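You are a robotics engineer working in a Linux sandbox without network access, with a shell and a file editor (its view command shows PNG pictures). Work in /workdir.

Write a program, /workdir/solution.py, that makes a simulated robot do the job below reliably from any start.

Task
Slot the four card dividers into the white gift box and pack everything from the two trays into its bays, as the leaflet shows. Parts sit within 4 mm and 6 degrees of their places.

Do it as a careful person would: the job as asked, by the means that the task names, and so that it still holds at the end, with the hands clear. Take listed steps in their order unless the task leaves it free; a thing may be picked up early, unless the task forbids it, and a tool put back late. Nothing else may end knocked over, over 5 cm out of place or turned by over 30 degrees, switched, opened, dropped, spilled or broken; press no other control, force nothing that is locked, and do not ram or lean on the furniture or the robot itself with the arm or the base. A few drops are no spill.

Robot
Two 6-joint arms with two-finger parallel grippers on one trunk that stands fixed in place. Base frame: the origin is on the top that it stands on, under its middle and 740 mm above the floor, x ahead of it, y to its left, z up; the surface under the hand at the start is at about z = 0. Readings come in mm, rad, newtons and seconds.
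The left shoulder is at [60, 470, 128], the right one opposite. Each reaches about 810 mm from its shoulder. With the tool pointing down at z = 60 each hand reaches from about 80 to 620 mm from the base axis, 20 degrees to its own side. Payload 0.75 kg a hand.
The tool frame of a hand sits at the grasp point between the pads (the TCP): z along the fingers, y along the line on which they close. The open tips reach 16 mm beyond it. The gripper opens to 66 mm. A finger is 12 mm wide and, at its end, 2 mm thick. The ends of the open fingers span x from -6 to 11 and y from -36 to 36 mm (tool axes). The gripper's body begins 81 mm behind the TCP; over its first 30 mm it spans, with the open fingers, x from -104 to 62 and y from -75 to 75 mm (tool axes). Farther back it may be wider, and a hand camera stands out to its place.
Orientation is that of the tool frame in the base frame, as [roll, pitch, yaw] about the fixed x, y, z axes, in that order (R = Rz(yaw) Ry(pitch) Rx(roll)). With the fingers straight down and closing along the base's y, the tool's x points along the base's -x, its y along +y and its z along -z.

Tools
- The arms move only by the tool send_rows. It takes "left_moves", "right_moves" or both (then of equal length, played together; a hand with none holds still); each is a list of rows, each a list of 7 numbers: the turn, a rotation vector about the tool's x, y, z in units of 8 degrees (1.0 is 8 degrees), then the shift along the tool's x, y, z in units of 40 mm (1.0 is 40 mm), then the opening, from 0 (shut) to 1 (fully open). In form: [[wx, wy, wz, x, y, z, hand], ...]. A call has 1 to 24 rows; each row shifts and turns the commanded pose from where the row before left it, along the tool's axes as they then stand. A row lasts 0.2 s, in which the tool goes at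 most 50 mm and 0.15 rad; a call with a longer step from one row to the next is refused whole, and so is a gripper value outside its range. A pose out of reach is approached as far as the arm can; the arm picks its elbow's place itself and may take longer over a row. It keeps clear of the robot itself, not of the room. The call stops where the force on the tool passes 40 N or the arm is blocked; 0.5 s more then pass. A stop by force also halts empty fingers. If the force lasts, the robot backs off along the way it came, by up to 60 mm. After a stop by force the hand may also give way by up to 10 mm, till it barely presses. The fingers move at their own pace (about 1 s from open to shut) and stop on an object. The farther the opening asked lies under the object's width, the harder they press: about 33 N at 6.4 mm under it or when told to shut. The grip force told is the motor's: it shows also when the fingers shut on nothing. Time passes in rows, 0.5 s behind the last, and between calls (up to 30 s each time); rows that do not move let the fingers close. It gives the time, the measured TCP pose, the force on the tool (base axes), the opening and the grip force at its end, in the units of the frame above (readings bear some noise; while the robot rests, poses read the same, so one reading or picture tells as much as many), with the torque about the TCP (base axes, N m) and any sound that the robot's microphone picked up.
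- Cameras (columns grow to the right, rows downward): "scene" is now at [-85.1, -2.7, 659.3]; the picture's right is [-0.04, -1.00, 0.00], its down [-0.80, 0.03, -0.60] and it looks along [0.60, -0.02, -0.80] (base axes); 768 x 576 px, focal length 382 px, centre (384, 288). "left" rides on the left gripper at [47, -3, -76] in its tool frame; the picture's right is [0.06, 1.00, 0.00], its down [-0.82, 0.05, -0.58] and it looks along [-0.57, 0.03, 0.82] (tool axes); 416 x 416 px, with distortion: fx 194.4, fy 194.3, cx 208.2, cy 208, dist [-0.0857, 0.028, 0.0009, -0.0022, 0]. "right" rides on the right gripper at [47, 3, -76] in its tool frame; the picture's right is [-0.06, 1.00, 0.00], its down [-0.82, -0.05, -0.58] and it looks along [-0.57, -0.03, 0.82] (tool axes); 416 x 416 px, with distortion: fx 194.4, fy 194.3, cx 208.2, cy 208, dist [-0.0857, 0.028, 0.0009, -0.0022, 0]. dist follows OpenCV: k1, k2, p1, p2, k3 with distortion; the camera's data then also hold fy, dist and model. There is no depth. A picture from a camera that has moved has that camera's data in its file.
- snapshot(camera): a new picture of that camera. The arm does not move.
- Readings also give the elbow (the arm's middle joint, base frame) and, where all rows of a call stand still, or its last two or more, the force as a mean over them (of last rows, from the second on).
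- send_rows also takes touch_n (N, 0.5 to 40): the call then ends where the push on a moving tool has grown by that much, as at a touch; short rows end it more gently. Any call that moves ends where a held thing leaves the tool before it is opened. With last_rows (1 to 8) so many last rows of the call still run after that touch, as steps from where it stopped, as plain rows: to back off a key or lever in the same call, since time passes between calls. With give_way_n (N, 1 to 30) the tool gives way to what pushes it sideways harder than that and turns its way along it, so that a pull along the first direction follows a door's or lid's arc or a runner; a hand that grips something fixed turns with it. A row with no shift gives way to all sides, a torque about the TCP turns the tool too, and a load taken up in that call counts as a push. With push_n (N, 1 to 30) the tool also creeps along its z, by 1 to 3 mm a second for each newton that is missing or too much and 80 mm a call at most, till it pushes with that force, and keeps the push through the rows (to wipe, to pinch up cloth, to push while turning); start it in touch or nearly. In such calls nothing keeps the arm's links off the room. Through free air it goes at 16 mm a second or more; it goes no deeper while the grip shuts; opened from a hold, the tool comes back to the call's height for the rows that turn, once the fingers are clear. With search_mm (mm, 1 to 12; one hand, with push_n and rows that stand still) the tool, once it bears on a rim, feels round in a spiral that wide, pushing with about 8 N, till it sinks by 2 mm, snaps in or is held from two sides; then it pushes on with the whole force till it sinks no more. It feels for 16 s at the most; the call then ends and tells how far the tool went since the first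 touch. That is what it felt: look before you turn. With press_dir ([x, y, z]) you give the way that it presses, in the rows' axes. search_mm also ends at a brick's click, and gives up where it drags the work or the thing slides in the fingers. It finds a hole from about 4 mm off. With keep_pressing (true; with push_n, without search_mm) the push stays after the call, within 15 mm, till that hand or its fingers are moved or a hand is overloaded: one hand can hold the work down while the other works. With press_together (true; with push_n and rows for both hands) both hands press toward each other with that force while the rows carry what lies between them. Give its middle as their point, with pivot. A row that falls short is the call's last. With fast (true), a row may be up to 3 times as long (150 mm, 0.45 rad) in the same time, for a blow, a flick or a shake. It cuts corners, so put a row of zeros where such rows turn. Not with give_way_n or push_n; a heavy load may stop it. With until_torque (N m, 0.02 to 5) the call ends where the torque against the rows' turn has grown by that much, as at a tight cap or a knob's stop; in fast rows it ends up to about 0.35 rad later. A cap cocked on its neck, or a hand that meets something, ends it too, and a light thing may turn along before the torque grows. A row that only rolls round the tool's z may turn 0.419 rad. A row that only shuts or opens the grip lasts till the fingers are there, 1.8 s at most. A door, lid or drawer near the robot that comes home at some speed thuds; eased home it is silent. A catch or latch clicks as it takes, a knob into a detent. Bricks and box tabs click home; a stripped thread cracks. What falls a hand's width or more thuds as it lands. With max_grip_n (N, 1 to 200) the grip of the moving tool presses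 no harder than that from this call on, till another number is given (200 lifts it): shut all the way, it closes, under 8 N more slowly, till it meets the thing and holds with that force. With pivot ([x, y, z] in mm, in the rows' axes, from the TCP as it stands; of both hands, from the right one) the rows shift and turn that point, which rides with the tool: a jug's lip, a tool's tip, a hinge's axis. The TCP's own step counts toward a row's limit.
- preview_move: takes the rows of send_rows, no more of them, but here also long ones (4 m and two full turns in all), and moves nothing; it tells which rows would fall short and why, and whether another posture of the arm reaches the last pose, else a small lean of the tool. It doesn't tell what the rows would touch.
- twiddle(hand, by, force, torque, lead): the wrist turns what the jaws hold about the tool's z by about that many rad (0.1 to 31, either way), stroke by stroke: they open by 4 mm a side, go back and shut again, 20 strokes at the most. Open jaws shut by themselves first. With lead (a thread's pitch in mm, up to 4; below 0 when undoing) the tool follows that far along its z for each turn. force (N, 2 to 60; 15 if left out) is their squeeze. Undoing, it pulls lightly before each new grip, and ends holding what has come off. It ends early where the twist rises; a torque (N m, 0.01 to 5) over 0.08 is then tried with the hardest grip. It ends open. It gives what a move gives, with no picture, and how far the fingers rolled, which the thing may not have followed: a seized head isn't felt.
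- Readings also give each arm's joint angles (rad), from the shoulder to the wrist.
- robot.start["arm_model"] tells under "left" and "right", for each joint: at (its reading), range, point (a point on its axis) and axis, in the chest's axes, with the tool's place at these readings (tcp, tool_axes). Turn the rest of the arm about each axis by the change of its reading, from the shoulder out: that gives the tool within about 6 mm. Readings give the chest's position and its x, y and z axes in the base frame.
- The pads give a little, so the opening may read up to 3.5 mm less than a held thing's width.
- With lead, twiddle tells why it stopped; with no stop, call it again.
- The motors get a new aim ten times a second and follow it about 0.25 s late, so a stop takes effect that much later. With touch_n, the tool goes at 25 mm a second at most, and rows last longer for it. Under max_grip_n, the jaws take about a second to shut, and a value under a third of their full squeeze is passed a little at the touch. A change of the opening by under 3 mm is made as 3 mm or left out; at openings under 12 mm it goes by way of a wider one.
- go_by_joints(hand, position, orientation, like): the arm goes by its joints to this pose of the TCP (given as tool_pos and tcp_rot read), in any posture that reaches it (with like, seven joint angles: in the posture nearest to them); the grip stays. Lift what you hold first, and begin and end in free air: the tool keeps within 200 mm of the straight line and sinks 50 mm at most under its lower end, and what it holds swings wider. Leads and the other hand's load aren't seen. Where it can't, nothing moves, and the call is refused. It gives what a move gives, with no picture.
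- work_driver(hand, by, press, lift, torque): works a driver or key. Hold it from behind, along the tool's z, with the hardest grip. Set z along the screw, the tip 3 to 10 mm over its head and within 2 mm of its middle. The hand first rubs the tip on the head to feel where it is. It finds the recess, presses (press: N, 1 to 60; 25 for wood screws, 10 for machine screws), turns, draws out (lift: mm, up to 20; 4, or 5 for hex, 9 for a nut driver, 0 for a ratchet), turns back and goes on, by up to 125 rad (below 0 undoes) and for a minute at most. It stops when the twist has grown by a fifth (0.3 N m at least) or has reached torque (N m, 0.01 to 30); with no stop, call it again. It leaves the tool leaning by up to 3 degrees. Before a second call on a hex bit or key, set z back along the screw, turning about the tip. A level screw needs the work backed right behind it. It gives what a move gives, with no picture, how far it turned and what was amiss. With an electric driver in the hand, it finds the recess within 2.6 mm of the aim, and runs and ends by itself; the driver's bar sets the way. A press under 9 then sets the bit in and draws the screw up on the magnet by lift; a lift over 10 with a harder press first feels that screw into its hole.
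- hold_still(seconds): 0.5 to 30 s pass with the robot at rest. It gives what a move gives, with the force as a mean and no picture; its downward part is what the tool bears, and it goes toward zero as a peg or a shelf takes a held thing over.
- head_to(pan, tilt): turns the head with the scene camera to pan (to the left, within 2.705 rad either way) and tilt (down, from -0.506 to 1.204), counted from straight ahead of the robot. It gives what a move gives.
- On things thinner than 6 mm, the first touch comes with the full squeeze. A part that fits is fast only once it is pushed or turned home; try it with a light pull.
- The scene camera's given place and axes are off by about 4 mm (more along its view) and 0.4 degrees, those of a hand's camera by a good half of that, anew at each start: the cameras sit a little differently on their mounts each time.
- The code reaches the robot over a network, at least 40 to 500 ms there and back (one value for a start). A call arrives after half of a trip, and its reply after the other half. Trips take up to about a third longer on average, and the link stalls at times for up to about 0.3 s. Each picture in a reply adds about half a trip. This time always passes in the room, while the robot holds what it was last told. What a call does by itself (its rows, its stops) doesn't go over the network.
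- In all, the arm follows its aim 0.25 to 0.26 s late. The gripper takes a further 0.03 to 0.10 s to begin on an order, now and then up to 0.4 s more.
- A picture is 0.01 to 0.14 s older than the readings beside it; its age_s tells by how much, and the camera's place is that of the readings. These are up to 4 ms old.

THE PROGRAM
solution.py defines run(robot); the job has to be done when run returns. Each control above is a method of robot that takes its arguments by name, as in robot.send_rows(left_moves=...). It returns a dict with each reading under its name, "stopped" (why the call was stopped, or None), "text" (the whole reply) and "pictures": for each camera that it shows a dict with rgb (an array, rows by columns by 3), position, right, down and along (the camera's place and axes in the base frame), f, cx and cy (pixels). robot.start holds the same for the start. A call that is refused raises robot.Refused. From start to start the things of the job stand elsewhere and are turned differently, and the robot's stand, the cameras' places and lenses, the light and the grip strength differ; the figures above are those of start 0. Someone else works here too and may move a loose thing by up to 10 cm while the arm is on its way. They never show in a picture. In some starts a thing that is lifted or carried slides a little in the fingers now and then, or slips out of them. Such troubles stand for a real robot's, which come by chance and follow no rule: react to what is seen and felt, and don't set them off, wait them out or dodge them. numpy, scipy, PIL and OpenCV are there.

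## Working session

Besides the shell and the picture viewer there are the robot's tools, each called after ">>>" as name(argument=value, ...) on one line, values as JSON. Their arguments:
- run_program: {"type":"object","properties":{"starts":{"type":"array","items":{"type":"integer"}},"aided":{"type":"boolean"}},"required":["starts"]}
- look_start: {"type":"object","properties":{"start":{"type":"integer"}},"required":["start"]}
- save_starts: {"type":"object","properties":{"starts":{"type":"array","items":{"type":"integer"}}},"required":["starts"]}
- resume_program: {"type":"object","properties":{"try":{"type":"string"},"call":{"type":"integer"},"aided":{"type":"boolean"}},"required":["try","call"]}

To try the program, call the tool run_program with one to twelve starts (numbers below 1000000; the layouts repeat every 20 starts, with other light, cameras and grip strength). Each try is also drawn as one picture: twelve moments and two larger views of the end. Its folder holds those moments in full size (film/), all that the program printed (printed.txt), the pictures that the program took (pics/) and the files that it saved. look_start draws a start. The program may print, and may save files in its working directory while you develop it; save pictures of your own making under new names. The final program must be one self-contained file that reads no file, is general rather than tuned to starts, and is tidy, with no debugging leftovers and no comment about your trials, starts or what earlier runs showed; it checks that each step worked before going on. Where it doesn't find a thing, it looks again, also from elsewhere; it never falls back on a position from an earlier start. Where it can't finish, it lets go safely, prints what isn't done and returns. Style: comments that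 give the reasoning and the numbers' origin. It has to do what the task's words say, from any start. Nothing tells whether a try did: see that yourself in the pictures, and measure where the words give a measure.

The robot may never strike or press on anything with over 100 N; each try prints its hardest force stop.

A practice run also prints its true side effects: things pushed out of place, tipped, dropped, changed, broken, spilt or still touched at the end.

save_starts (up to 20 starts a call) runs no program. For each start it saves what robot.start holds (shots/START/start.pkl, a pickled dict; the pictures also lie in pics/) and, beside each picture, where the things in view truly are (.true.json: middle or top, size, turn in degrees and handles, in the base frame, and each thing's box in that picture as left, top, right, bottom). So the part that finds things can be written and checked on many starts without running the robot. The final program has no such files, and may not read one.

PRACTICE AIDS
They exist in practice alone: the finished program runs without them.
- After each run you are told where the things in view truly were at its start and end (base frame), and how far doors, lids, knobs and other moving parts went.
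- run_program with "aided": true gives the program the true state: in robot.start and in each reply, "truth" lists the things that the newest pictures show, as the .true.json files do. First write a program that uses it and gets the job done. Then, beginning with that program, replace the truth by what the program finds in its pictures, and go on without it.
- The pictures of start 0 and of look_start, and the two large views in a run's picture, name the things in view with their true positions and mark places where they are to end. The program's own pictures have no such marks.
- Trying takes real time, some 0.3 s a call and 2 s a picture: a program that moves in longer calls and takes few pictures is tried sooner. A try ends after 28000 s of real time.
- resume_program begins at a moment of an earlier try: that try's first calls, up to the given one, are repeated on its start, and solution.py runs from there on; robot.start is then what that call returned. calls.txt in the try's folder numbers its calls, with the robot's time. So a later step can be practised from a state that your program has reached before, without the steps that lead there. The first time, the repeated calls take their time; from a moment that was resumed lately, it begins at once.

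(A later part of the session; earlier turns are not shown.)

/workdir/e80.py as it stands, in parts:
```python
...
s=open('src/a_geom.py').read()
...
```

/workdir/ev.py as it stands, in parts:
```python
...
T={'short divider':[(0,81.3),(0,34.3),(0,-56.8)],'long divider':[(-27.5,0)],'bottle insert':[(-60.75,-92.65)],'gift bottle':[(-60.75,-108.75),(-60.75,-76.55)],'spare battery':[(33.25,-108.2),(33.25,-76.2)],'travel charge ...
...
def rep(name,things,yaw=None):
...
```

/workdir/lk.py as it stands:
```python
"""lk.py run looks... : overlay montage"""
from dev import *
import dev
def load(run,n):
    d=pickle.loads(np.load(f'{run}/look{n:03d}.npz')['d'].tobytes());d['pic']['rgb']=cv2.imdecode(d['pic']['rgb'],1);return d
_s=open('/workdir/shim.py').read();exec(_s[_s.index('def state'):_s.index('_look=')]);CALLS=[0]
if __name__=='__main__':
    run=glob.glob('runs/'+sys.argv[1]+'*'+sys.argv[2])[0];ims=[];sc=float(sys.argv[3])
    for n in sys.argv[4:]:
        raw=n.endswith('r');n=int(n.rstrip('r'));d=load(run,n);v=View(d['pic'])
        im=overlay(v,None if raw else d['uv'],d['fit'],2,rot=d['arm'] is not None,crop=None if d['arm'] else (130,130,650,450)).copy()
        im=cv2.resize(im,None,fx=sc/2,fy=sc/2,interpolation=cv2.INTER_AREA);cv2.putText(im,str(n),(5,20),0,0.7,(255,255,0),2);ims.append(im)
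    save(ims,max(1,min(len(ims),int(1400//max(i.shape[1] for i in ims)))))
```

>>> run_program(starts=[70,71,72,73,74,75,76,77,78,79])

```text
start 70: the program ran to its end; ended at 2297 s after 1336 calls; force stops 0; side effects: none; picture: runs/042_start70/film.png
truly, at the start (base frame, mm): white gift box middle [323.0, -10.0, 31.0], turned -93.0 degrees; short divider middle [440.0, 284.0, 22.0], turned -89.0 degrees; short divider middle [408.0, 283.0, 22.0], turned -89.0 degrees; short divider middle [376.0, 283.0, 22.0], turned -89.0 degrees; long divider middle [472.0, 284.0, 22.0], turned -89.0 degrees; bottle insert middle [259.0, 194.0, 19.0], turned -89.0 degrees; gift bottle middle [247.0, -376.0, 46.0], turned -93.0 degrees; gift bottle middle [243.0, -436.0, 46.0], turned -93.0 degrees; spare battery middle [283.0, 390.0, 36.0], turned -89.0 degrees; travel charger middle [320.0, 274.0, 16.0], turned -89.0 degrees; cream gift tube middle [427.0, -234.0, 18.0], turned -93.0 degrees; spare battery middle [283.0, 332.0, 36.0], turned -89.0 degrees; travel charger middle [256.0, 274.0, 16.0], turned -89.0 degrees; cream gift tube middle [423.0, -298.0, 18.0], turned -93.0 degrees; coiled cable middle [325.0, 194.0, 13.0], turned 1.0 degrees; tea carton middle [317.0, -411.0, 19.0], turned -3.0 degrees
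truly, at the end (base frame, mm): white gift box middle [324.0, -9.0, 31.0], turned -93.0 degrees; short divider middle [327.0, 72.0, 22.0], turned -2.0 degrees; short divider middle [324.0, 25.0, 22.0], turned -3.0 degrees; short divider middle [321.0, -66.0, 22.0], turned -3.0 degrees; long divider middle [295.0, -8.0, 22.0], turned -93.0 degrees; bottle insert middle [260.0, -99.0, 19.0], turned -94.0 degrees; gift bottle middle [260.0, -115.0, 46.0], turned -92.0 degrees; gift bottle middle [262.0, -83.0, 46.0], turned -92.0 degrees; spare battery middle [354.0, -88.0, 36.0], turned -93.0 degrees; travel charger middle [267.0, 98.0, 16.0], turned -92.0 degrees; cream gift tube middle [360.0, 95.0, 18.0], turned -92.0 degrees; spare battery middle [353.0, -119.0, 36.0], turned -92.0 degrees; travel charger middle [266.0, 52.0, 16.0], turned -93.0 degrees; cream gift tube middle [358.0, 47.0, 18.0], turned -92.0 degrees; coiled cable middle [264.0, 3.0, 13.0], turned -93.0 degrees; tea carton middle [262.0, -37.0, 19.0], turned -92.0 degrees

start 71: the program ran to its end; ended at 2431 s after 1481 calls; force stops 0; side effects: none; picture: runs/042_start71/film.png
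truly, at the start (base frame, mm): white gift box middle [318.0, -70.0, 31.0], turned -93.0 degrees; short divider middle [440.0, 265.0, 22.0], turned -90.0 degrees; short divider middle [408.0, 265.0, 22.0], turned -90.0 degrees; short divider middle [376.0, 265.0, 22.0], turned -90.0 degrees; long divider middle [473.0, 265.0, 22.0], turned -90.0 degrees; bottle insert middle [258.0, 177.0, 19.0], turned -90.0 degrees; gift bottle middle [249.0, -418.0, 46.0], turned -90.0 degrees; gift bottle middle [249.0, -478.0, 46.0], turned -90.0 degrees; spare battery middle [284.0, 373.0, 36.0], turned -90.0 degrees; travel charger middle [320.0, 257.0, 16.0], turned -90.0 degrees; cream gift tube middle [418.0, -264.0, 18.0], turned -90.0 degrees; spare battery middle [284.0, 315.0, 36.0], turned -90.0 degrees; travel charger middle [256.0, 257.0, 16.0], turned -90.0 degrees; cream gift tube middle [419.0, -328.0, 18.0], turned -90.0 degrees; coiled cable middle [324.0, 177.0, 13.0], turned 0.0 degrees; tea carton middle [321.0, -448.0, 19.0], turned 0.0 degrees
truly, at the end (base frame, mm): white gift box middle [316.0, -67.0, 31.0], turned -92.0 degrees; short divider middle [319.0, 14.0, 22.0], turned -2.0 degrees; short divider middle [317.0, -33.0, 22.0], turned -2.0 degrees; short divider middle [314.0, -124.0, 22.0], turned -2.0 degrees; long divider middle [289.0, -66.0, 22.0], turned -92.0 degrees; bottle insert middle [252.0, -157.0, 19.0], turned -94.0 degrees; gift bottle middle [251.0, -172.0, 46.0], turned -93.0 degrees; gift bottle middle [253.0, -141.0, 46.0], turned -92.0 degrees; spare battery middle [346.0, -146.0, 36.0], turned -93.0 degrees; travel charger middle [260.0, 40.0, 16.0], turned -93.0 degrees; cream gift tube middle [352.0, 36.0, 18.0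], turned -93.0 degrees; spare battery middle [345.0, -177.0, 36.0], turned -92.0 degrees; travel charger middle [257.0, -7.0, 16.0], turned -92.0 degrees; cream gift tube middle [351.0, -9.0, 18.0], turned -93.0 degrees; coiled cable middle [258.0, -56.0, 13.0], turned -94.0 degrees; tea carton middle [253.0, -95.0, 19.0], turned -93.0 degrees

start 72: the program ran to its end; ended at 2361 s after 1406 calls; force stops 0; side effects: none; picture: runs/042_start72/film.png
truly, at the start (base frame, mm): white gift box middle [316.0, -52.0, 31.0], turned -95.0 degrees; short divider middle [440.0, 265.0, 22.0], turned -90.0 degrees; short divider middle [408.0, 265.0, 22.0], turned -90.0 degrees; short divider middle [376.0, 265.0, 22.0], turned -90.0 degrees; long divider middle [473.0, 265.0, 22.0], turned -90.0 degrees; bottle insert middle [258.0, 177.0, 19.0], turned -90.0 degrees; gift bottle middle [258.0, -400.0, 46.0], turned -87.0 degrees; gift bottle middle [261.0, -460.0, 46.0], turned -87.0 degrees; spare battery middle [284.0, 373.0, 36.0], turned -90.0 degrees; travel charger middle [320.0, 257.0, 16.0], turned -90.0 degrees; cream gift tube middle [421.0, -239.0, 18.0], turned -87.0 degrees; spare battery middle [284.0, 315.0, 36.0], turned -90.0 degrees; travel charger middle [256.0, 257.0, 16.0], turned -90.0 degrees; cream gift tube middle [424.0, -303.0, 18.0], turned -87.0 degrees; coiled cable middle [324.0, 177.0, 13.0], turned 0.0 degrees; tea carton middle [332.0, -426.0, 19.0], turned 3.0 degrees
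truly, at the end (base frame, mm): white gift box middle [313.0, -50.0, 31.0], turned -94.0 degrees; short divider middle [319.0, 31.0, 22.0], turned -5.0 degrees; short divider middle [316.0, -16.0, 22.0], turned -4.0 degrees; short divider middle [309.0, -107.0, 22.0], turned -5.0 degrees; long divider middle [286.0, -48.0, 22.0], turned -94.0 degrees; bottle insert middle [245.0, -137.0, 19.0], turned -95.0 degrees; gift bottle middle [244.0, -152.0, 46.0], turned -90.0 degrees; gift bottle middle [246.0, -121.0, 46.0], turned -95.0 degrees; spare battery middle [340.0, -130.0, 36.0], turned -94.0 degrees; travel charger middle [261.0, 58.0, 16.0], turned -93.0 degrees; cream gift tube middle [353.0, 53.0, 18.0], turned -94.0 degrees; spare battery middle [339.0, -161.0, 36.0], turned -94.0 degrees; travel charger middle [256.0, 12.0, 16.0], turned -95.0 degrees; cream gift tube middle [350.0, 6.0, 18.0], turned -94.0 degrees; coiled cable middle [253.0, -36.0, 13.0], turned -94.0 degrees; tea carton middle [249.0, -78.0, 19.0], turned -95.0 degrees

start 73: the program ran to its end; ended at 2921 s after 1462 calls; force stops 0; side effects: none; picture: runs/042_start73/film.png
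truly, at the start (base frame, mm): white gift box middle [337.0, -51.0, 31.0], turned -87.0 degrees; short divider middle [439.0, 262.0, 22.0], turned -89.0 degrees; short divider middle [407.0, 262.0, 22.0], turned -89.0 degrees; short divider middle [375.0, 261.0, 22.0], turned -89.0 degrees; long divider middle [471.0, 263.0, 22.0], turned -89.0 degrees; bottle insert middle [259.0, 171.0, 19.0], turned -89.0 degrees; gift bottle middle [246.0, -393.0, 46.0], turned -90.0 degrees; gift bottle middle [246.0, -453.0, 46.0], turned -90.0 degrees; spare battery middle [280.0, 367.0, 36.0], turned -89.0 degrees; travel charger middle [319.0, 252.0, 16.0], turned -89.0 degrees; cream gift tube middle [418.0, -241.0, 18.0], turned -90.0 degrees; spare battery middle [282.0, 309.0, 36.0], turned -89.0 degrees; travel charger middle [255.0, 251.0, 16.0], turned -89.0 degrees; cream gift tube middle [417.0, -305.0, 18.0], turned -90.0 degrees; coiled cable middle [325.0, 172.0, 13.0], turned 1.0 degrees; tea carton middle [318.0, -424.0, 19.0], turned 0.0 degrees
truly, at the end (base frame, mm): white gift box middle [335.0, -52.0, 31.0], turned -87.0 degrees; short divider middle [331.0, 28.0, 22.0], turned 3.0 degrees; short divider middle [333.0, -18.0, 22.0], turned 3.0 degrees; short divider middle [339.0, -110.0, 22.0], turned 3.0 degrees; long divider middle [308.0, -54.0, 22.0], turned -87.0 degrees; bottle insert middle [279.0, -149.0, 19.0], turned -87.0 degrees; gift bottle middle [280.0, -164.0, 46.0], turned -87.0 degrees; gift bottle middle [278.0, -132.0, 46.0], turned -87.0 degrees; spare battery middle [372.0, -127.0, 36.0], turned -87.0 degrees; travel charger middle [270.0, 48.0, 16.0], turned -85.0 degrees; cream gift tube middle [361.0, 55.0, 18.0], turned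 -87.0 degrees; spare battery middle [376.0, -159.0, 36.0], turned -87.0 degrees; travel charger middle [271.0, 2.0, 16.0], turned -87.0 degrees; cream gift tube middle [364.0, 8.0, 18.0], turned -87.0 degrees; coiled cable middle [275.0, -47.0, 13.0], turned -85.0 degrees; tea carton middle [276.0, -87.0, 19.0], turned -87.0 degrees

start 74: the program ran to its end; ended at 2308 s after 1399 calls; force stops 0; side effects: none; picture: runs/042_start74/film.png
truly, at the start (base frame, mm): white gift box middle [325.0, -40.0, 31.0], turned -82.0 degrees; short divider middle [440.0, 265.0, 22.0], turned -90.0 degrees; short divider middle [408.0, 265.0, 22.0], turned -90.0 degrees; short divider middle [376.0, 265.0, 22.0], turned -90.0 degrees; long divider middle [473.0, 265.0, 22.0], turned -90.0 degrees; bottle insert middle [258.0, 177.0, 19.0], turned -90.0 degrees; gift bottle middle [260.0, -390.0, 46.0], turned -90.0 degrees; gift bottle middle [260.0, -450.0, 46.0], turned -90.0 degrees; spare battery middle [284.0, 373.0, 36.0], turned -90.0 degrees; travel charger middle [320.0, 257.0, 16.0], turned -90.0 degrees; cream gift tube middle [431.0, -237.0, 18.0], turned -90.0 degrees; spare battery middle [284.0, 315.0, 36.0], turned -90.0 degrees; travel charger middle [256.0, 257.0, 16.0], turned -90.0 degrees; cream gift tube middle [431.0, -301.0, 18.0], turned -90.0 degrees; coiled cable middle [324.0, 177.0, 13.0], turned 0.0 degrees; tea carton middle [332.0, -420.0, 19.0], turned 0.0 degrees
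truly, at the end (base frame, mm): white gift box middle [321.0, -36.0, 31.0], turned -81.0 degrees; short divider middle [309.0, 44.0, 22.0], turned 9.0 degrees; short divider middle [316.0, -2.0, 22.0], turned 9.0 degrees; short divider middle [329.0, -92.0, 22.0], turned 8.0 degrees; long divider middle [294.0, -40.0, 22.0], turned -81.0 degrees; bottle insert middle [276.0, -136.0, 19.0], turned -82.0 degrees; gift bottle middle [279.0, -152.0, 46.0], turned -82.0 degrees; gift bottle middle [274.0, -120.0, 46.0], turned -82.0 degrees; spare battery middle [365.0, -107.0, 36.0], turned -82.0 degrees; travel charger middle [247.0, 59.0, 16.0], turned -82.0 degrees; cream gift tube middle [338.0, 71.0, 18.0], turned -81.0 degrees; spare battery middle [370.0, -139.0, 36.0], turned -82.0 degrees; travel charger middle [253.0, 11.0, 16.0], turned -81.0 degrees; cream gift tube middle [345.0, 26.0, 18.0], turned -83.0 degrees; coiled cable middle [261.0, -36.0, 13.0], turned -81.0 degrees; tea carton middle [267.0, -77.0, 19.0], turned -81.0 degrees

start 75: the program ran to its end; ended at 2735 s after 1387 calls; force stops 0; side effects: none; picture: runs/042_start75/film.png
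truly, at the start (base frame, mm): white gift box middle [314.0, -81.0, 31.0], turned -88.0 degrees; short divider middle [436.0, 250.0, 22.0], turned -92.0 degrees; short divider middle [404.0, 252.0, 22.0], turned -92.0 degrees; short divider middle [372.0, 253.0, 22.0], turned -92.0 degrees; long divider middle [469.0, 249.0, 22.0], turned -92.0 degrees; bottle insert middle [250.0, 170.0, 19.0], turned -92.0 degrees; gift bottle middle [250.0, -424.0, 46.0], turned -90.0 degrees; gift bottle middle [250.0, -484.0, 46.0], turned -90.0 degrees; spare battery middle [285.0, 365.0, 36.0], turned -92.0 degrees; travel charger middle [316.0, 247.0, 16.0], turned -92.0 degrees; cream gift tube middle [420.0, -271.0, 18.0], turned -90.0 degrees; spare battery middle [282.0, 307.0, 36.0], turned -92.0 degrees; travel charger middle [252.0, 250.0, 16.0], turned -92.0 degrees; cream gift tube middle [420.0, -335.0, 18.0], turned -90.0 degrees; coiled cable middle [316.0, 167.0, 13.0], turned -2.0 degrees; tea carton middle [322.0, -454.0, 19.0], turned 0.0 degrees
truly, at the end (base frame, mm): white gift box middle [315.0, -79.0, 31.0], turned -87.0 degrees; short divider middle [311.0, 1.0, 22.0], turned 3.0 degrees; short divider middle [313.0, -45.0, 22.0], turned 3.0 degrees; short divider middle [318.0, -136.0, 22.0], turned 3.0 degrees; long divider middle [287.0, -81.0, 22.0], turned -87.0 degrees; bottle insert middle [259.0, -175.0, 19.0], turned -89.0 degrees; gift bottle middle [259.0, -190.0, 46.0], turned -87.0 degrees; gift bottle middle [260.0, -159.0, 46.0], turned -87.0 degrees; spare battery middle [352.0, -155.0, 36.0], turned -87.0 degrees; travel charger middle [248.0, 22.0, 16.0], turned -88.0 degrees; cream gift tube middle [342.0, 27.0, 18.0], turned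 -86.0 degrees; spare battery middle [354.0, -187.0, 36.0], turned -88.0 degrees; travel charger middle [251.0, -24.0, 16.0], turned -87.0 degrees; cream gift tube middle [343.0, -19.0, 18.0], turned -88.0 degrees; coiled cable middle [255.0, -72.0, 13.0], turned -85.0 degrees; tea carton middle [254.0, -115.0, 19.0], turned -87.0 degrees

start 76: the program ran to its end; ended at 2992 s after 1439 calls; force stops 0; side effects: none; picture: runs/042_start76/film.png
truly, at the start (base frame, mm): white gift box middle [313.0, -51.0, 31.0], turned -90.0 degrees; short divider middle [440.0, 265.0, 22.0], turned -90.0 degrees; short divider middle [408.0, 265.0, 22.0], turned -90.0 degrees; short divider middle [376.0, 265.0, 22.0], turned -90.0 degrees; long divider middle [473.0, 265.0, 22.0], turned -90.0 degrees; bottle insert middle [258.0, 177.0, 19.0], turned -90.0 degrees; gift bottle middle [246.0, -384.0, 46.0], turned -91.0 degrees; gift bottle middle [244.0, -444.0, 46.0], turned -91.0 degrees; spare battery middle [284.0, 373.0, 36.0], turned -90.0 degrees; travel charger middle [320.0, 257.0, 16.0], turned -90.0 degrees; cream gift tube middle [419.0, -235.0, 18.0], turned -91.0 degrees; spare battery middle [284.0, 315.0, 36.0], turned -90.0 degrees; travel charger middle [256.0, 257.0, 16.0], turned -90.0 degrees; cream gift tube middle [418.0, -299.0, 18.0], turned -91.0 degrees; coiled cable middle [324.0, 177.0, 13.0], turned 0.0 degrees; tea carton middle [317.0, -416.0, 19.0], turned -1.0 degrees
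truly, at the end (base frame, mm): white gift box middle [312.0, -44.0, 31.0], turned -89.0 degrees; short divider middle [311.0, 36.0, 22.0], turned 1.0 degrees; short divider middle [312.0, -10.0, 22.0], turned 1.0 degrees; short divider middle [313.0, -102.0, 22.0], turned 1.0 degrees; long divider middle [285.0, -45.0, 22.0], turned -89.0 degrees; bottle insert middle [252.0, -138.0, 19.0], turned -90.0 degrees; gift bottle middle [252.0, -154.0, 46.0], turned -89.0 degrees; gift bottle middle [252.0, -122.0, 46.0], turned -89.0 degrees; spare battery middle [348.0, -121.0, 36.0], turned -89.0 degrees; travel charger middle [251.0, 59.0, 16.0], turned -87.0 degrees; cream gift tube middle [340.0, 59.0, 18.0], turned -89.0 degrees; spare battery middle [348.0, -153.0, 36.0], turned -89.0 degrees; travel charger middle [250.0, 13.0, 16.0], turned -89.0 degrees; cream gift tube middle [342.0, 14.0, 18.0], turned -88.0 degrees; coiled cable middle [252.0, -34.0, 13.0], turned -89.0 degrees; tea carton middle [251.0, -76.0, 19.0], turned -89.0 degrees

start 77: the program ran to its end; ended at 2279 s after 1341 calls; force stops 0; side effects: none; picture: runs/042_start77/film.png
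truly, at the start (base frame, mm): white gift box middle [289.0, -51.0, 31.0], turned -87.0 degrees; short divider middle [438.0, 280.0, 22.0], turned -90.0 degrees; short divider middle [406.0, 280.0, 22.0], turned -90.0 degrees; short divider middle [374.0, 281.0, 22.0], turned -90.0 degrees; long divider middle [471.0, 280.0, 22.0], turned -90.0 degrees; bottle insert middle [255.0, 194.0, 19.0], turned -90.0 degrees; gift bottle middle [247.0, -407.0, 46.0], turned -91.0 degrees; gift bottle middle [246.0, -467.0, 46.0], turned -91.0 degrees; spare battery middle [283.0, 389.0, 36.0], turned -90.0 degrees; travel charger middle [318.0, 273.0, 16.0], turned -90.0 degrees; cream gift tube middle [420.0, -256.0, 18.0], turned -91.0 degrees; spare battery middle [282.0, 331.0, 36.0], turned -90.0 degrees; travel charger middle [254.0, 274.0, 16.0], turned -90.0 degrees; cream gift tube middle [419.0, -320.0, 18.0], turned -91.0 degrees; coiled cable middle [321.0, 193.0, 13.0], turned 0.0 degrees; tea carton middle [319.0, -438.0, 19.0], turned -1.0 degrees
truly, at the end (base frame, mm): white gift box middle [288.0, -53.0, 31.0], turned -87.0 degrees; short divider middle [283.0, 28.0, 22.0], turned 3.0 degrees; short divider middle [286.0, -19.0, 22.0], turned 3.0 degrees; short divider middle [291.0, -110.0, 22.0], turned 3.0 degrees; long divider middle [260.0, -55.0, 22.0], turned -87.0 degrees; bottle insert middle [232.0, -149.0, 19.0], turned -87.0 degrees; gift bottle middle [232.0, -164.0, 46.0], turned -87.0 degrees; gift bottle middle [231.0, -133.0, 46.0], turned -87.0 degrees; spare battery middle [325.0, -128.0, 36.0], turned -87.0 degrees; travel charger middle [221.0, 46.0, 16.0], turned -86.0 degrees; cream gift tube middle [313.0, 53.0, 18.0],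 turned -87.0 degrees; spare battery middle [326.0, -160.0, 36.0], turned -87.0 degrees; travel charger middle [223.0, 0.0, 16.0], turned -86.0 degrees; cream gift tube middle [316.0, 6.0, 18.0], turned -86.0 degrees; coiled cable middle [227.0, -47.0, 13.0], turned -88.0 degrees; tea carton middle [229.0, -88.0, 19.0], turned -86.0 degrees

start 78: the program ran to its end; ended at 2283 s after 1386 calls; force stops 0; side effects: none; picture: runs/042_start78/film.png
truly, at the start (base frame, mm): white gift box middle [329.0, -79.0, 31.0], turned -89.0 degrees; short divider middle [434.0, 257.0, 22.0], turned -91.0 degrees; short divider middle [402.0, 257.0, 22.0], turned -91.0 degrees; short divider middle [370.0, 258.0, 22.0], turned -91.0 degrees; long divider middle [466.0, 256.0, 22.0], turned -91.0 degrees; bottle insert middle [250.0, 172.0, 19.0], turned -91.0 degrees; gift bottle middle [249.0, -415.0, 46.0], turned -93.0 degrees; gift bottle middle [245.0, -475.0, 46.0], turned -93.0 degrees; spare battery middle [280.0, 368.0, 36.0], turned -91.0 degrees; travel charger middle [314.0, 251.0, 16.0], turned -91.0 degrees; cream gift tube middle [428.0, -273.0, 18.0], turned -93.0 degrees; spare battery middle [279.0, 310.0, 36.0], turned -91.0 degrees; travel charger middle [250.0, 252.0, 16.0], turned -91.0 degrees; cream gift tube middle [424.0, -337.0, 18.0], turned -93.0 degrees; coiled cable middle [316.0, 171.0, 13.0], turned -1.0 degrees; tea carton middle [319.0, -450.0, 19.0], turned -3.0 degrees
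truly, at the end (base frame, mm): white gift box middle [328.0, -75.0, 31.0], turned -89.0 degrees; short divider middle [327.0, 6.0, 22.0], turned 1.0 degrees; short divider middle [327.0, -41.0, 22.0], turned 1.0 degrees; short divider middle [329.0, -132.0, 22.0], turned 1.0 degrees; long divider middle [300.0, -76.0, 22.0], turned -89.0 degrees; bottle insert middle [269.0, -169.0, 19.0], turned -91.0 degrees; gift bottle middle [268.0, -185.0, 46.0], turned -89.0 degrees; gift bottle middle [270.0, -152.0, 46.0], turned -89.0 degrees; spare battery middle [362.0, -152.0, 36.0], turned -89.0 degrees; travel charger middle [267.0, 27.0, 16.0], turned -88.0 degrees; cream gift tube middle [358.0, 29.0, 18.0], turned -87.0 degrees; spare battery middle [364.0, -183.0, 36.0], turned -89.0 degrees; travel charger middle [266.0, -19.0, 16.0], turned -88.0 degrees; cream gift tube middle [359.0, -16.0, 18.0], turned -89.0 degrees; coiled cable middle [268.0, -67.0, 13.0], turned -86.0 degrees; tea carton middle [268.0, -107.0, 19.0], turned -89.0 degrees

start 79: the program ran to its end; ended at 2733 s after 1641 calls; force stops 0; side effects: none; picture: runs/042_start79/film.png
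truly, at the start (base frame, mm): white gift box middle [378.0, -17.0, 31.0], turned -98.0 degrees; short divider middle [430.0, 288.0, 22.0], turned -88.0 degrees; short divider middle [398.0, 287.0, 22.0], turned -88.0 degrees; short divider middle [367.0, 286.0, 22.0], turned -88.0 degrees; long divider middle [463.0, 289.0, 22.0], turned -88.0 degrees; bottle insert middle [251.0, 194.0, 19.0], turned -88.0 degrees; gift bottle middle [255.0, -389.0, 46.0], turned -88.0 degrees; gift bottle middle [258.0, -449.0, 46.0], turned -88.0 degrees; spare battery middle [271.0, 391.0, 36.0], turned -88.0 degrees; travel charger middle [311.0, 276.0, 16.0], turned -88.0 degrees; cream gift tube middle [420.0, -230.0, 18.0], turned -88.0 degrees; spare battery middle [273.0, 333.0, 36.0], turned -88.0 degrees; travel charger middle [247.0, 274.0, 16.0], turned -88.0 degrees; cream gift tube middle [422.0, -294.0, 18.0], turned -88.0 degrees; coiled cable middle [317.0, 196.0, 13.0], turned 2.0 degrees; tea carton middle [328.0, -417.0, 19.0], turned 2.0 degrees
truly, at the end (base frame, mm): white gift box middle [374.0, -15.0, 31.0], turned -99.0 degrees; short divider middle [387.0, 65.0, 22.0], turned -9.0 degrees; short divider middle [379.0, 19.0, 22.0], turned -9.0 degrees; short divider middle [365.0, -71.0, 22.0], turned -9.0 degrees; long divider middle [347.0, -11.0, 22.0], turned -99.0 degrees; bottle insert middle [299.0, -97.0, 19.0], turned -99.0 degrees; gift bottle middle [297.0, -113.0, 46.0], turned -98.0 degrees; gift bottle middle [302.0, -81.0, 46.0], turned -102.0 degrees; spare battery middle [394.0, -96.0, 36.0], turned -99.0 degrees; travel charger middle [332.0, 99.0, 16.0], turned -100.0 degrees; cream gift tube middle [420.0, 83.0, 18.0], turned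 -98.0 degrees; spare battery middle [389.0, -127.0, 36.0], turned -98.0 degrees; travel charger middle [323.0, 53.0, 16.0], turned -99.0 degrees; cream gift tube middle [415.0, 37.0, 18.0], turned -100.0 degrees; coiled cable middle [316.0, 5.0, 13.0], turned -98.0 degrees; tea carton middle [308.0, -35.0, 19.0], turned -99.0 degrees
```

```bash
cd /workdir; ls runs/042_start70 runs/042_start70/film; ls runs/042_start70/pics | tail -8; for s in 70 71 72 73 74 75 76 77 78 79; do echo "$s: $(cat runs/042_start$s/printed.txt)"; done; cat ev.py; cp -r src src_042; cp solution.py solution_042.py
```

```text
runs/042_start70:
calls.txt
film
film.png
pics
printed.txt
solution.py

runs/042_start70/film:
00_0s.png
01_93s.png
02_185s.png
03_414s.png
04_648s.png
05_806s.png
06_1129s.png
07_1367s.png
08_1576s.png
09_1858s.png
10_1990s.png
11_2297s.png
992_left.json
992_left.png
993_right.json
993_right.png
998_left.json
998_left.png
999_right.json
999_right.png
70: 
71: 
72: 
73: 
74: 
75: 
76: 
77: 
78: 
79: 
"""ev.py run : true end offsets from the targets (aided runs: last look's truth)"""
import sys,glob,pickle,numpy as np,re
T={'short divider':[(0,81.3),(0,34.3),(0,-56.8)],'long divider':[(-27.5,0)],'bottle insert':[(-60.75,-92.65)],'gift bottle':[(-60.75,-108.75),(-60.75,-76.55)],'spare battery':[(33.25,-108.2),(33.25,-76.2)],'travel charger':[(-60.75,104.9),(-60.75,57.8)],'cream gift tube':[(33.25,104.9),(33.25,57.8)],'coiled cable':[(-60.75,10)],'tea carton':[(-60.75,-32.5)]}
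S={'short divider':'sd','long divider':'ld','bottle insert':'ins','gift bottle':'bot','spare battery':'bat','travel charger':'chg','cream gift tube':'tube','coiled cable':'cab','tea carton':'tea'}
def rep(name,things,yaw=None):
    b=[t for t in things if t[0]=='white gift box'][0]
    if yaw is None: yaw=np.mean([t[2]+(0 if t[0]=='short divider' else 90) for t in things if 'divider' in t[0] or t is b]+[b[2]+90]*2)
    a=np.radians(yaw);R=np.array([[np.cos(a),np.sin(a)],[-np.sin(a),np.cos(a)]]);out=[];worst=0
    for n in T:
      for q in T[n]:
        c=[(R@(np.array(t[1][:2])-b[1][:2])-q,t) for t in things if t[0]==n]
        if not c: out.append(S[n]+' ?');continue
        d,t=min(c,key=lambda x:np.linalg.norm(x[0]));dy=(t[2]+(0 if n=='short divider' else 90)-yaw+90)%180-90
        e=np.linalg.norm(d);worst=max(worst,e)
        if e>1.5 or abs(dy)>2.5 and S[n]!='bot': out.append('%s(%.1f,%.1f%s)%s'%(S[n],*d,' %d°'%round(dy) if abs(dy)>2.5 else '','!!' if e>4 else '!' if e>3 else ''))
    print(name,'worst %.1f'%worst,' '.join(out))
if __name__=='__main__':
  for run in sorted(glob.glob('runs/%s_start*'%sys.argv[1]),key=lambda s:int(s.split('start')[1])):
    f=sorted(glob.glob(run+'/look*.npz'))[-1];d=pickle.loads(np.load(f)['d'].tobytes());tr=d['truth']
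    if not tr: continue
    tr=tr['things'] if isinstance(tr,dict) else tr
    L=[t for t in d['after']['things'] if t['kind']=='box'][0]['local']
    rep(run[5:],[(t['name'],np.array(t['centre']),t['yaw']) for t in tr],np.degrees(np.arctan2(L[1,0],L[0,0])))
```

View /workdir/runs/042_start70/film.png

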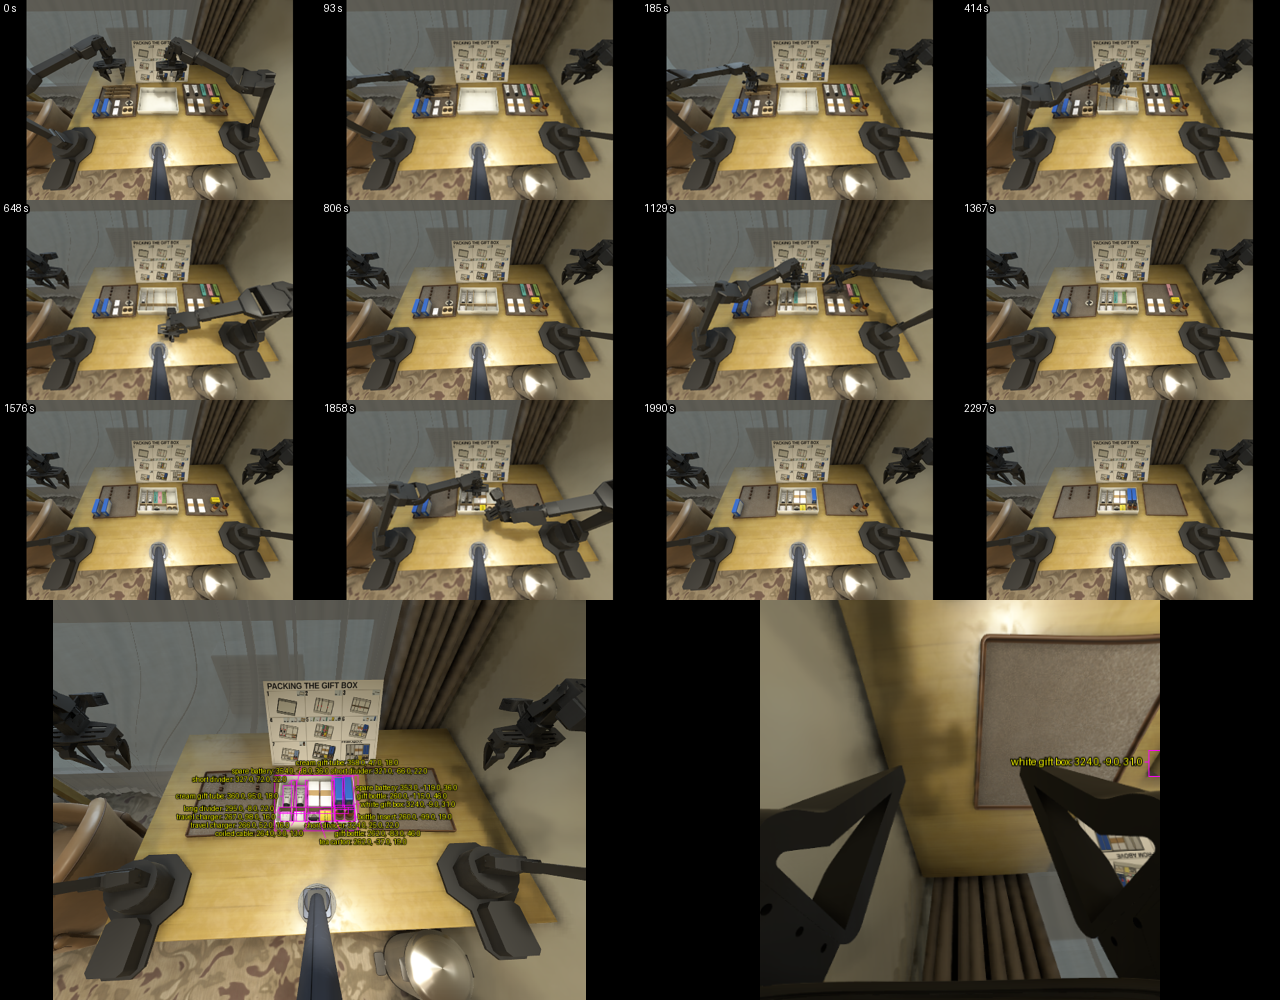

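```bash
cd /workdir && cat > ev2.py <<'E'
"""ev2.py file : lines 'start x y yaw ...' in the printed order"""
import sys,numpy as np
from ev import rep,T
T['spare battery']=[(33.25,-108.65),(33.25,-76.65)]
N=['white gift box']+['short divider']*3+['long divider','bottle insert']+['gift bottle']*2+['spare battery','travel charger','cream gift tube']*2+['coiled cable','tea carton']
for l in open(sys.argv[1]):
    v=l.split();a=np.array(v[1:],float).reshape(16,3)
    rep(v[0],[(n,r[:2],r[2]) for n,r in zip(N,a)])
E
cat > end042.txt <<'E'
70 324 -9 -93 327 72 -2 324 25 -3 321 -66 -3 295 -8 -93 260 -99 -94 260 -115 -92 262 -83 -92 354 -88 -93 267 98 -92 360 95 -92 353 -119 -92 266 52 -93 358 47 -92 264 3 -93 262 -37 -92
71 316 -67 -92 319 14 -2 317 -33 -2 314 -124 -2 289 -66 -92 252 -157 -94 251 -172 -93 253 -141 -92 346 -146 -93 260 40 -93 352 36 -93 345 -177 -92 257 -7 -92 351 -9 -93 258 -56 -94 253 -95 -93
72 313 -50 -94 319 31 -5 316 -16 -4 309 -107 -5 286 -48 -94 245 -137 -95 244 -152 -90 246 -121 -95 340 -130 -94 261 58 -93 353 53 -94 339 -161 -94 256 12 -95 350 6 -94 253 -36 -94 249 -78 -95
73 335 -52 -87 331 28 3 333 -18 3 339 -110 3 308 -54 -87 279 -149 -87 280 -164 -87 278 -132 -87 372 -127 -87 270 48 -85 361 55 -87 376 -159 -87 271 2 -87 364 8 -87 275 -47 -85 276 -87 -87
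74 321 -36 -81 309 44 9 316 -2 9 329 -92 8 294 -40 -81 276 -136 -82 279 -152 -82 274 -120 -82 365 -107 -82 247 59 -82 338 71 -81 370 -139 -82 253 11 -81 345 26 -83 261 -36 -81 267 -77 -81
75 315 -79 -87 311 1 3 313 -45 3 318 -136 3 287 -81 -87 259 -175 -89 259 -190 -87 260 -159 -87 352 -155 -87 248 22 -88 342 27 -86 354 -187 -88 251 -24 -87 343 -19 -88 255 -72 -85 254 -115 -87
76 312 -44 -89 311 36 1 312 -10 1 313 -102 1 285 -45 -89 252 -138 -90 252 -154 -89 252 -122 -89 348 -121 -89 251 59 -87 340 59 -89 348 -153 -89 250 13 -89 342 14 -88 252 -34 -89 251 -76 -89
77 288 -53 -87 283 28 3 286 -19 3 291 -110 3 260 -55 -87 232 -149 -87 232 -164 -87 231 -133 -87 325 -128 -87 221 46 -86 313 53 -87 326 -160 -87 223 0 -86 316 6 -86 227 -47 -88 229 -88 -86
78 328 -75 -89 327 6 1 327 -41 1 329 -132 1 300 -76 -89 269 -169 -91 268 -185 -89 270 -152 -89 362 -152 -89 267 27 -88 358 29 -87 364 -183 -89 266 -19 -88 359 -16 -89 268 -67 -86 268 -107 -89
79 374 -15 -99 387 65 -9 379 19 -9 365 -71 -9 347 -11 -99 299 -97 -99 297 -113 -98 302 -81 -102 394 -96 -99 332 99 -100 420 83 -98 389 -127 -98 323 53 -99 415 37 -100 316 5 -98 308 -35 -99
E
python3 ev2.py end042.txt
cat > endv.py <<'E'
"""endv.py run : the last close look into the box of each try"""
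import sys,glob,cv2,numpy as np,os
ims=[]
for run in sorted(glob.glob('runs/%s_start*'%sys.argv[1]),key=lambda s:int(s.split('start')[1])):
    fs=sorted(glob.glob(run+'/pics/*_left.png'),key=lambda s:int(os.path.basename(s).split('_')[0]))
    im=cv2.imread(fs[-2])[::-1,::-1][150:370,90:360];im=cv2.resize(im,None,fx=1.45,fy=1.45,interpolation=cv2.INTER_CUBIC)
    cv2.putText(im,run.split('start')[1],(5,20),0,0.7,(255,255,0),2);ims.append(im)
while len(ims)%4: ims.append(ims[0]*0)
cv2.imwrite('v/a.png',np.vstack([np.hstack(ims[i:i+4]) for i in range(0,len(ims),4)]))
E
rm -f v/a.png; python3 endv.py 042
```

```text
70 worst 2.6 sd(-1.7,-0.3) ld(-1.5,-0.4) bot(2.1,-0.3) bot(2.5,-0.4) chg(-1.5,-0.9) tube(-2.5,0.8) tube(-2.1,-0.2)
71 worst 2.6 bot(-0.5,1.5) cab(2.4,-1.0) tea(-1.2,2.3)
72 worst 1.9 bot(-0.4,1.9 4°)
73 worst 2.2 sd(1.0,-1.3) bat(2.1,-0.3) chg(1.1,-1.6) tube(-1.7,0.6) cab(1.1,-1.9)
74 worst 2.3 bot(1.4,0.6) bot(1.4,0.8) chg(2.3,0.4) tube(0.0,-1.8) cab(1.5,-0.8)
75 worst 2.2 bot(1.6,-0.5) tube(-2.1,0.7) tea(-2.1,-0.3)
76 worst 4.2 bat(1.4,-1.0) chg(1.6,-0.9) tube(-3.5,-2.4)!! tube(-2.2,-0.3) tea(-0.8,1.6)
77 worst 2.8 chg(-1.0,-2.5) chg(-1.4,-1.5) tube(-2.7,-0.4) tube(-2.2,-0.3)
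78 worst 2.4 bot(1.4,0.6) chg(1.5,-1.9) tube(-1.4,-1.4) cab(0.9,-1.0 3°) tea(0.2,1.6)
79 worst 3.3 chg(1.4,1.1) tube(-3.1,-0.9)! tea(-1.3,2.4)
```

View /workdir/v/a.png

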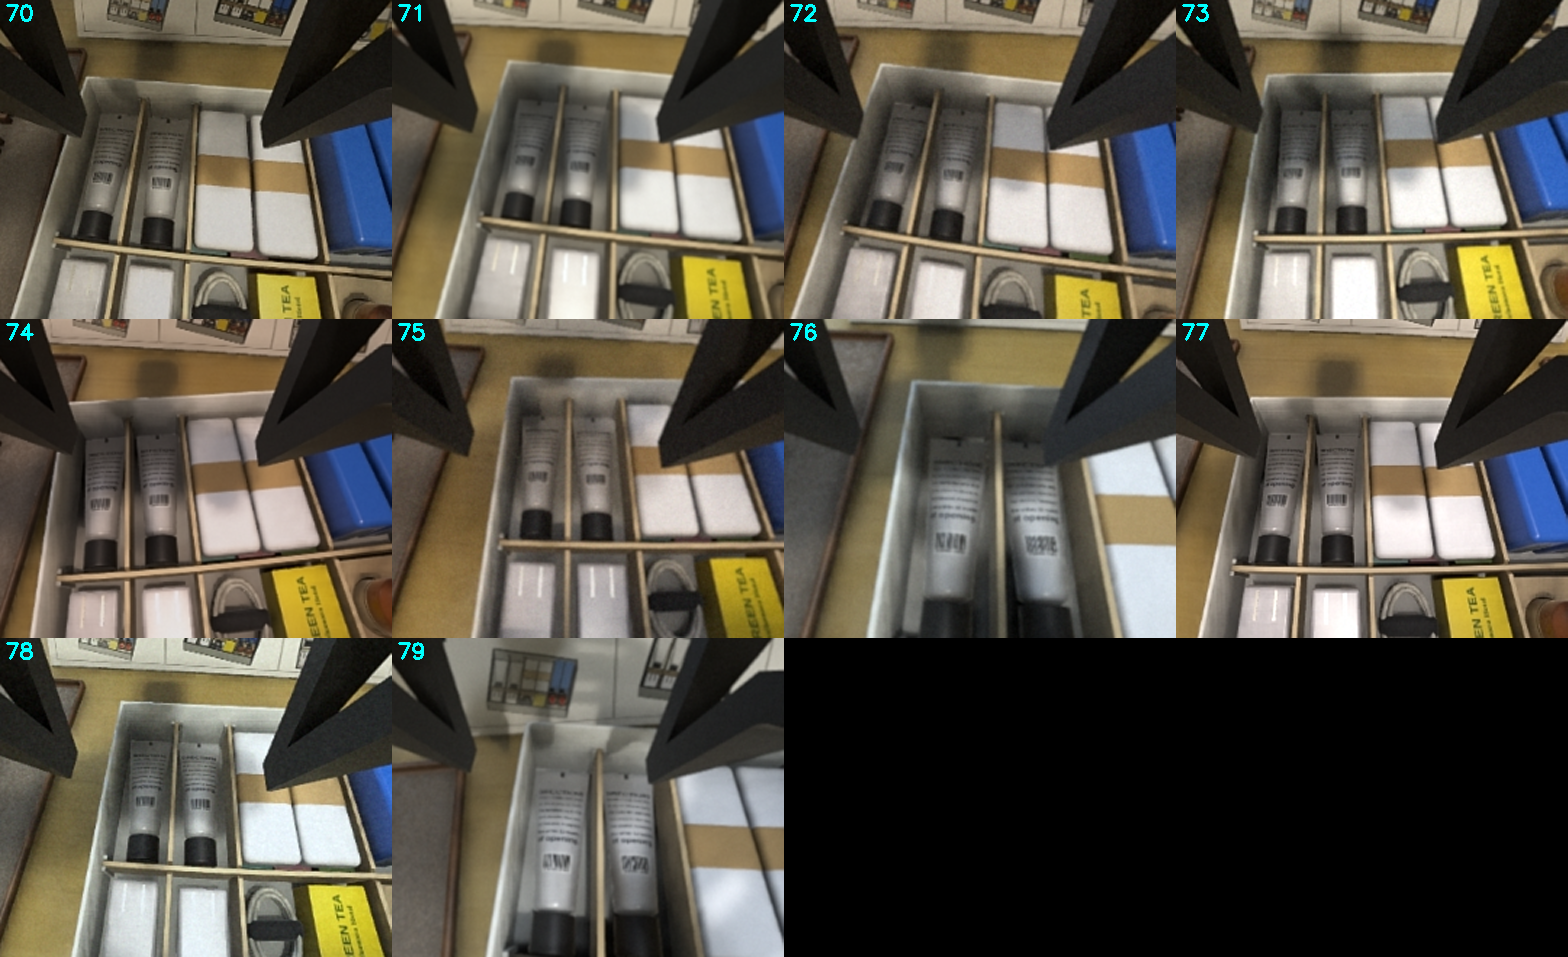

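```bash
cd /workdir && export OMP_NUM_THREADS=1 OPENBLAS_NUM_THREADS=1; ls runs | cut -d_ -f1 | uniq -c | tail; timeout 300 python3 t80.py 041 032 2>&1 | cut -c1-190; for s in 60 62 65 68; do echo "-- $s"; grep -E "tube" runs/041_start$s/log.txt | grep -E "==|PLACED|EASED|FINAL" | cut -c1-130; done
```

```text
      1 034
      1 035
      1 036
      1 037
      1 038
      1 039
      8 040
     10 041
     10 042
      4 fake
short divider   (0, 81.3)          n22 true [-0.15 -0.36 22.17] sd [0.48 0.52 0.21] max 1.5 est-true [0.23 0.11 0.11] sd [0.56 0.6 ]
short divider   (0, 34.3)          n22 true [-0.15  0.29 22.09] sd [0.43 0.49 0.15] max 1.1 est-true [ 0.17  0.03 -0.14] sd [0.49 0.58]
short divider   (0, -56.8)         n22 true [-0.09 -0.16 21.93] sd [0.44 0.44 0.11] max 1.2 est-true [0.17 0.05 0.06] sd [0.52 0.49]
long divider    (-27.5, 0)         n21 true [-0.09  0.04 21.95] sd [0.43 0.46 0.11] max 1.2 est-true [0.45 0.3  0.29] sd [0.44 0.56]
bottle insert   (-60.75, -92.65)   n21 true [ 0.54  0.05 18.67] sd [0.78 0.51 0.14] max 2.1 est-true [0.17 0.16 0.19] sd [0.44 0.34]
gift bottle     (-60.75, -108.75)  n20 true [-0.05  0.29 45.62] sd [0.82 0.64 0.13] max 1.9 est-true [ 0.15 -0.17  0.41] sd [0.49 0.38]
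gift bottle     (-60.75, -76.55)   n20 true [ 0.98 -0.4  45.69] sd [1.06 0.78 0.12] max 2.6 est-true [-0.15 -0.24  0.38] sd [0.45 0.43]
spare battery   (33.25, -108.2)    n21 true [-0.06 -0.31 35.93] sd [0.83 0.73 0.15] max 2.2 est-true [ 0.9  -0.56 -0.61] sd [0.73 0.45]
spare battery   (33.25, -76.2)     n20 true [-0.18 -0.85 36.  ] sd [0.74 0.64 0.13] max 2.8 est-true [ 0.06 -0.19 -0.14] sd [0.43 0.45]
travel charger  (-60.75, 104.9)    n21 true [ 0.07 -0.49 16.05] sd [0.94 0.71 0.21] max 2.1 est-true [-0.25  0.33  0.03] sd [0.69 0.43]
travel charger  (-60.75, 57.8)     n21 true [-0.12 -0.04 15.96] sd [0.75 0.73 0.16] max 1.7 est-true [-0.26  0.28  0.01] sd [0.5  0.45]
cream gift tube (33.25, 104.9)     n21 true [-2.13 -0.75 18.34] sd [0.9  0.85 0.24] max 3.8 est-true [ 0.81  0.5  -0.98] sd [0.78 0.48]
cream gift tube (33.25, 57.8)      n21 true [-2.07  0.39 18.25] sd [1.06 0.79 0.2 ] max 4.2 est-true [ 1.1   0.45 -1.18] sd [0.73 0.39]
coiled cable    (-60.75, 10)       n21 true [ 0.72 -0.53 12.87] sd [0.56 0.73 0.12] max 2.2 est-true [-0.32  0.19  0.26] sd [0.54 0.46]
tea carton      (-60.75, -32.5)    n21 true [-0.28  0.68 18.79] sd [0.57 1.14 0.11] max 2.7 est-true [ 0.06 -0.1   0.09] sd [0.42 0.42]
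[ 0.84  0.   13.85]
-- 60
[353 564s] == take tube right [ 413.8 -227.5   17.6] grip [-23.    0.   23.5] [ 0.1 -0.5  2.6] w 23.5
[382 617s] PLACED tube 0.94/110 [-0.6  0.1 -0.  -0.   0.   1.1]
[382 617s] == take tube left [135.3   0.1  13.8] grip [-23.    0.   25.5] [-0.   0.   1.1] w 23.5
[422 680s] PLACED tube 0.65/105 [-2.7 -1.6 -0.   0.  -0.4  0.9]
[422 680s] == ease tube [-3.4 -0.1 -0.   0.  -0.4  0.9]
[447 726s] EASED tube 0.56/150 [-3.3 -1.2 -0.2  0.  -0.2  0.7]
[447 726s] == ease tube [-3.3 -1.2 -0.2  0.  -0.2  0.7]
[475 777s] EASED tube 0.59/146 [-3.3 -0.1 -0.1  0.  -0.2  0.2]
[475 777s] == take tube right [ 417.8 -292.    17.5] grip [-27.4   0.   22.9] [ -0.1 -16.3   2.3] w 23.5
[520 848s] PLACED tube 0.63/106 [-0.5  0.7 -0.1 -0.  -0.1  0.7]
[1537 2451s] == ease tube [-3.6 -0.2 -0.5  0.2 -0.8 -0.1]
[1566 2502s] EASED tube 0.56/147 [-2.8 -0.4 -0.2  0.  -0.   1.9]
[1571 2515s] FINAL tube [32.2 59.1  3.1  0.9 -0.6  1.1] 0.80
[1571 2515s] FINAL tube [ 30.4 104.5   3.8   0.   -0.1   1.8] 0.91
-- 62
[348 702s] == take tube right [ 424.9 -270.7   17.2] grip [-23.    0.   23.5] [-0.3 -0.2 -1. ] w 23.5
[377 773s] PLACED tube 0.94/111 [-0.6  0.4 -0.1 -0.   0.1  0.1]
[377 773s] == take tube left [135.2   0.4  13.8] grip [-23.    0.   25.5] [-0.   0.1  0.1] w 23.5
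[420 862s] PLACED tube 0.89/108 [-1.8 -1.7 -0.1 -0.  -0.2  0.6]
[420 862s] == take tube right [ 424.8 -334.5   17.4] grip [-23.    0.   23.5] [-0.3 -0.2 -1.1] w 23.5
[470 963s] PLACED tube 0.74/107 [-1.2  0.1  0.   0.   0.   0.4]
[1464 3014s] FINAL tube [31.7 58.5  3.   0.4 -0.6  0.7] 0.85
[1464 3014s] FINAL tube [ 31.  104.8   3.6   0.1  -0.7   0.9] 0.79
-- 65
[355 599s] == take tube right [ 427.2 -241.2   18.1] grip [-23.    0.   23.5] [ 0.3 -0.6 -3.3] w 23.5
[384 657s] PLACED tube 0.96/113 [-0.5 -0.6  0.  -0.  -0.1  0. ]
[384 657s] == take tube left [135.4  -0.6  13.9] grip [-23.    0.   25.5] [-0.  -0.1  0. ] w 23.5
[426 730s] PLACED tube 0.88/104 [-2.1 -1.7 -0.   0.  -0.3  0.9]
[426 730s] == ease tube [-2.8 -0.2 -0.   0.  -0.3  0.9]
[452 778s] EASED tube 0.65/149 [-1.7 -0.7 -0.1  0.  -0.3  1.4]
[452 778s] == take tube right [ 424.9 -304.7   17.6] grip [-25.2   0.   23.3] [ 0.1 -8.2 -3.4] w 23.5
[495 849s] PLACED tube 0.77/97 [-1.7  0.4 -0.  -0.  -0.1 -0. ]
[1473 2462s] FINAL tube [30.6 58.9  3.3  0.8 -0.6  0.4] 0.94
[1473 2462s] FINAL tube [ 30.9 103.7   3.7  -0.3  -0.5   1.8] 0.92
-- 68
[350 563s] == take tube right [ 425.9 -242.8   16.7] grip [-23.    0.   23.5] [-0.4 -0.5 -0.7] w 23.5
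[379 619s] PLACED tube 0.95/111 [ 0.4  2.6 -0.   0.  -0.  -1.9]
[379 619s] == take tube left [136.2   2.5  13.8] grip [-23.    0.   25.5] [ 0.  -0.  -1.9] w 23.5
[423 689s] PLACED tube 0.67/110 [-2.2 -1.7 -0.   0.  -0.3  1.8]
[423 689s] == ease tube [-2.9 -0.2 -0.   0.  -0.3  1.8]
[448 736s] EASED tube 0.62/144 [-2.2 -0.9 -0.2 -0.  -0.2  1.3]
[448 736s] == take tube right [ 424.8 -308.3   17.2] grip [-23.    0.   23.5] [-0.4 -0.2 -0.9] w 23.5
[490 802s] PLACED tube 0.61/107 [-1.   1.5  0.1 -0.  -0.2  0. ]
[1434 2273s] == ease tube [-3.1 -0.9 -0.5 -0.2 -0.5  1.9]
[1461 2319s] EASED tube 0.64/141 [-2.6 -0.1 -0.1 -0.  -0.2  1.4]
[1466 2332s] FINAL tube [ 30.7 104.7   3.9  -0.   -0.3   1.3] 0.80
[1466 2332s] FINAL tube [32.1 60.3  3.2  0.8 -0.6  0.8] 0.96
```

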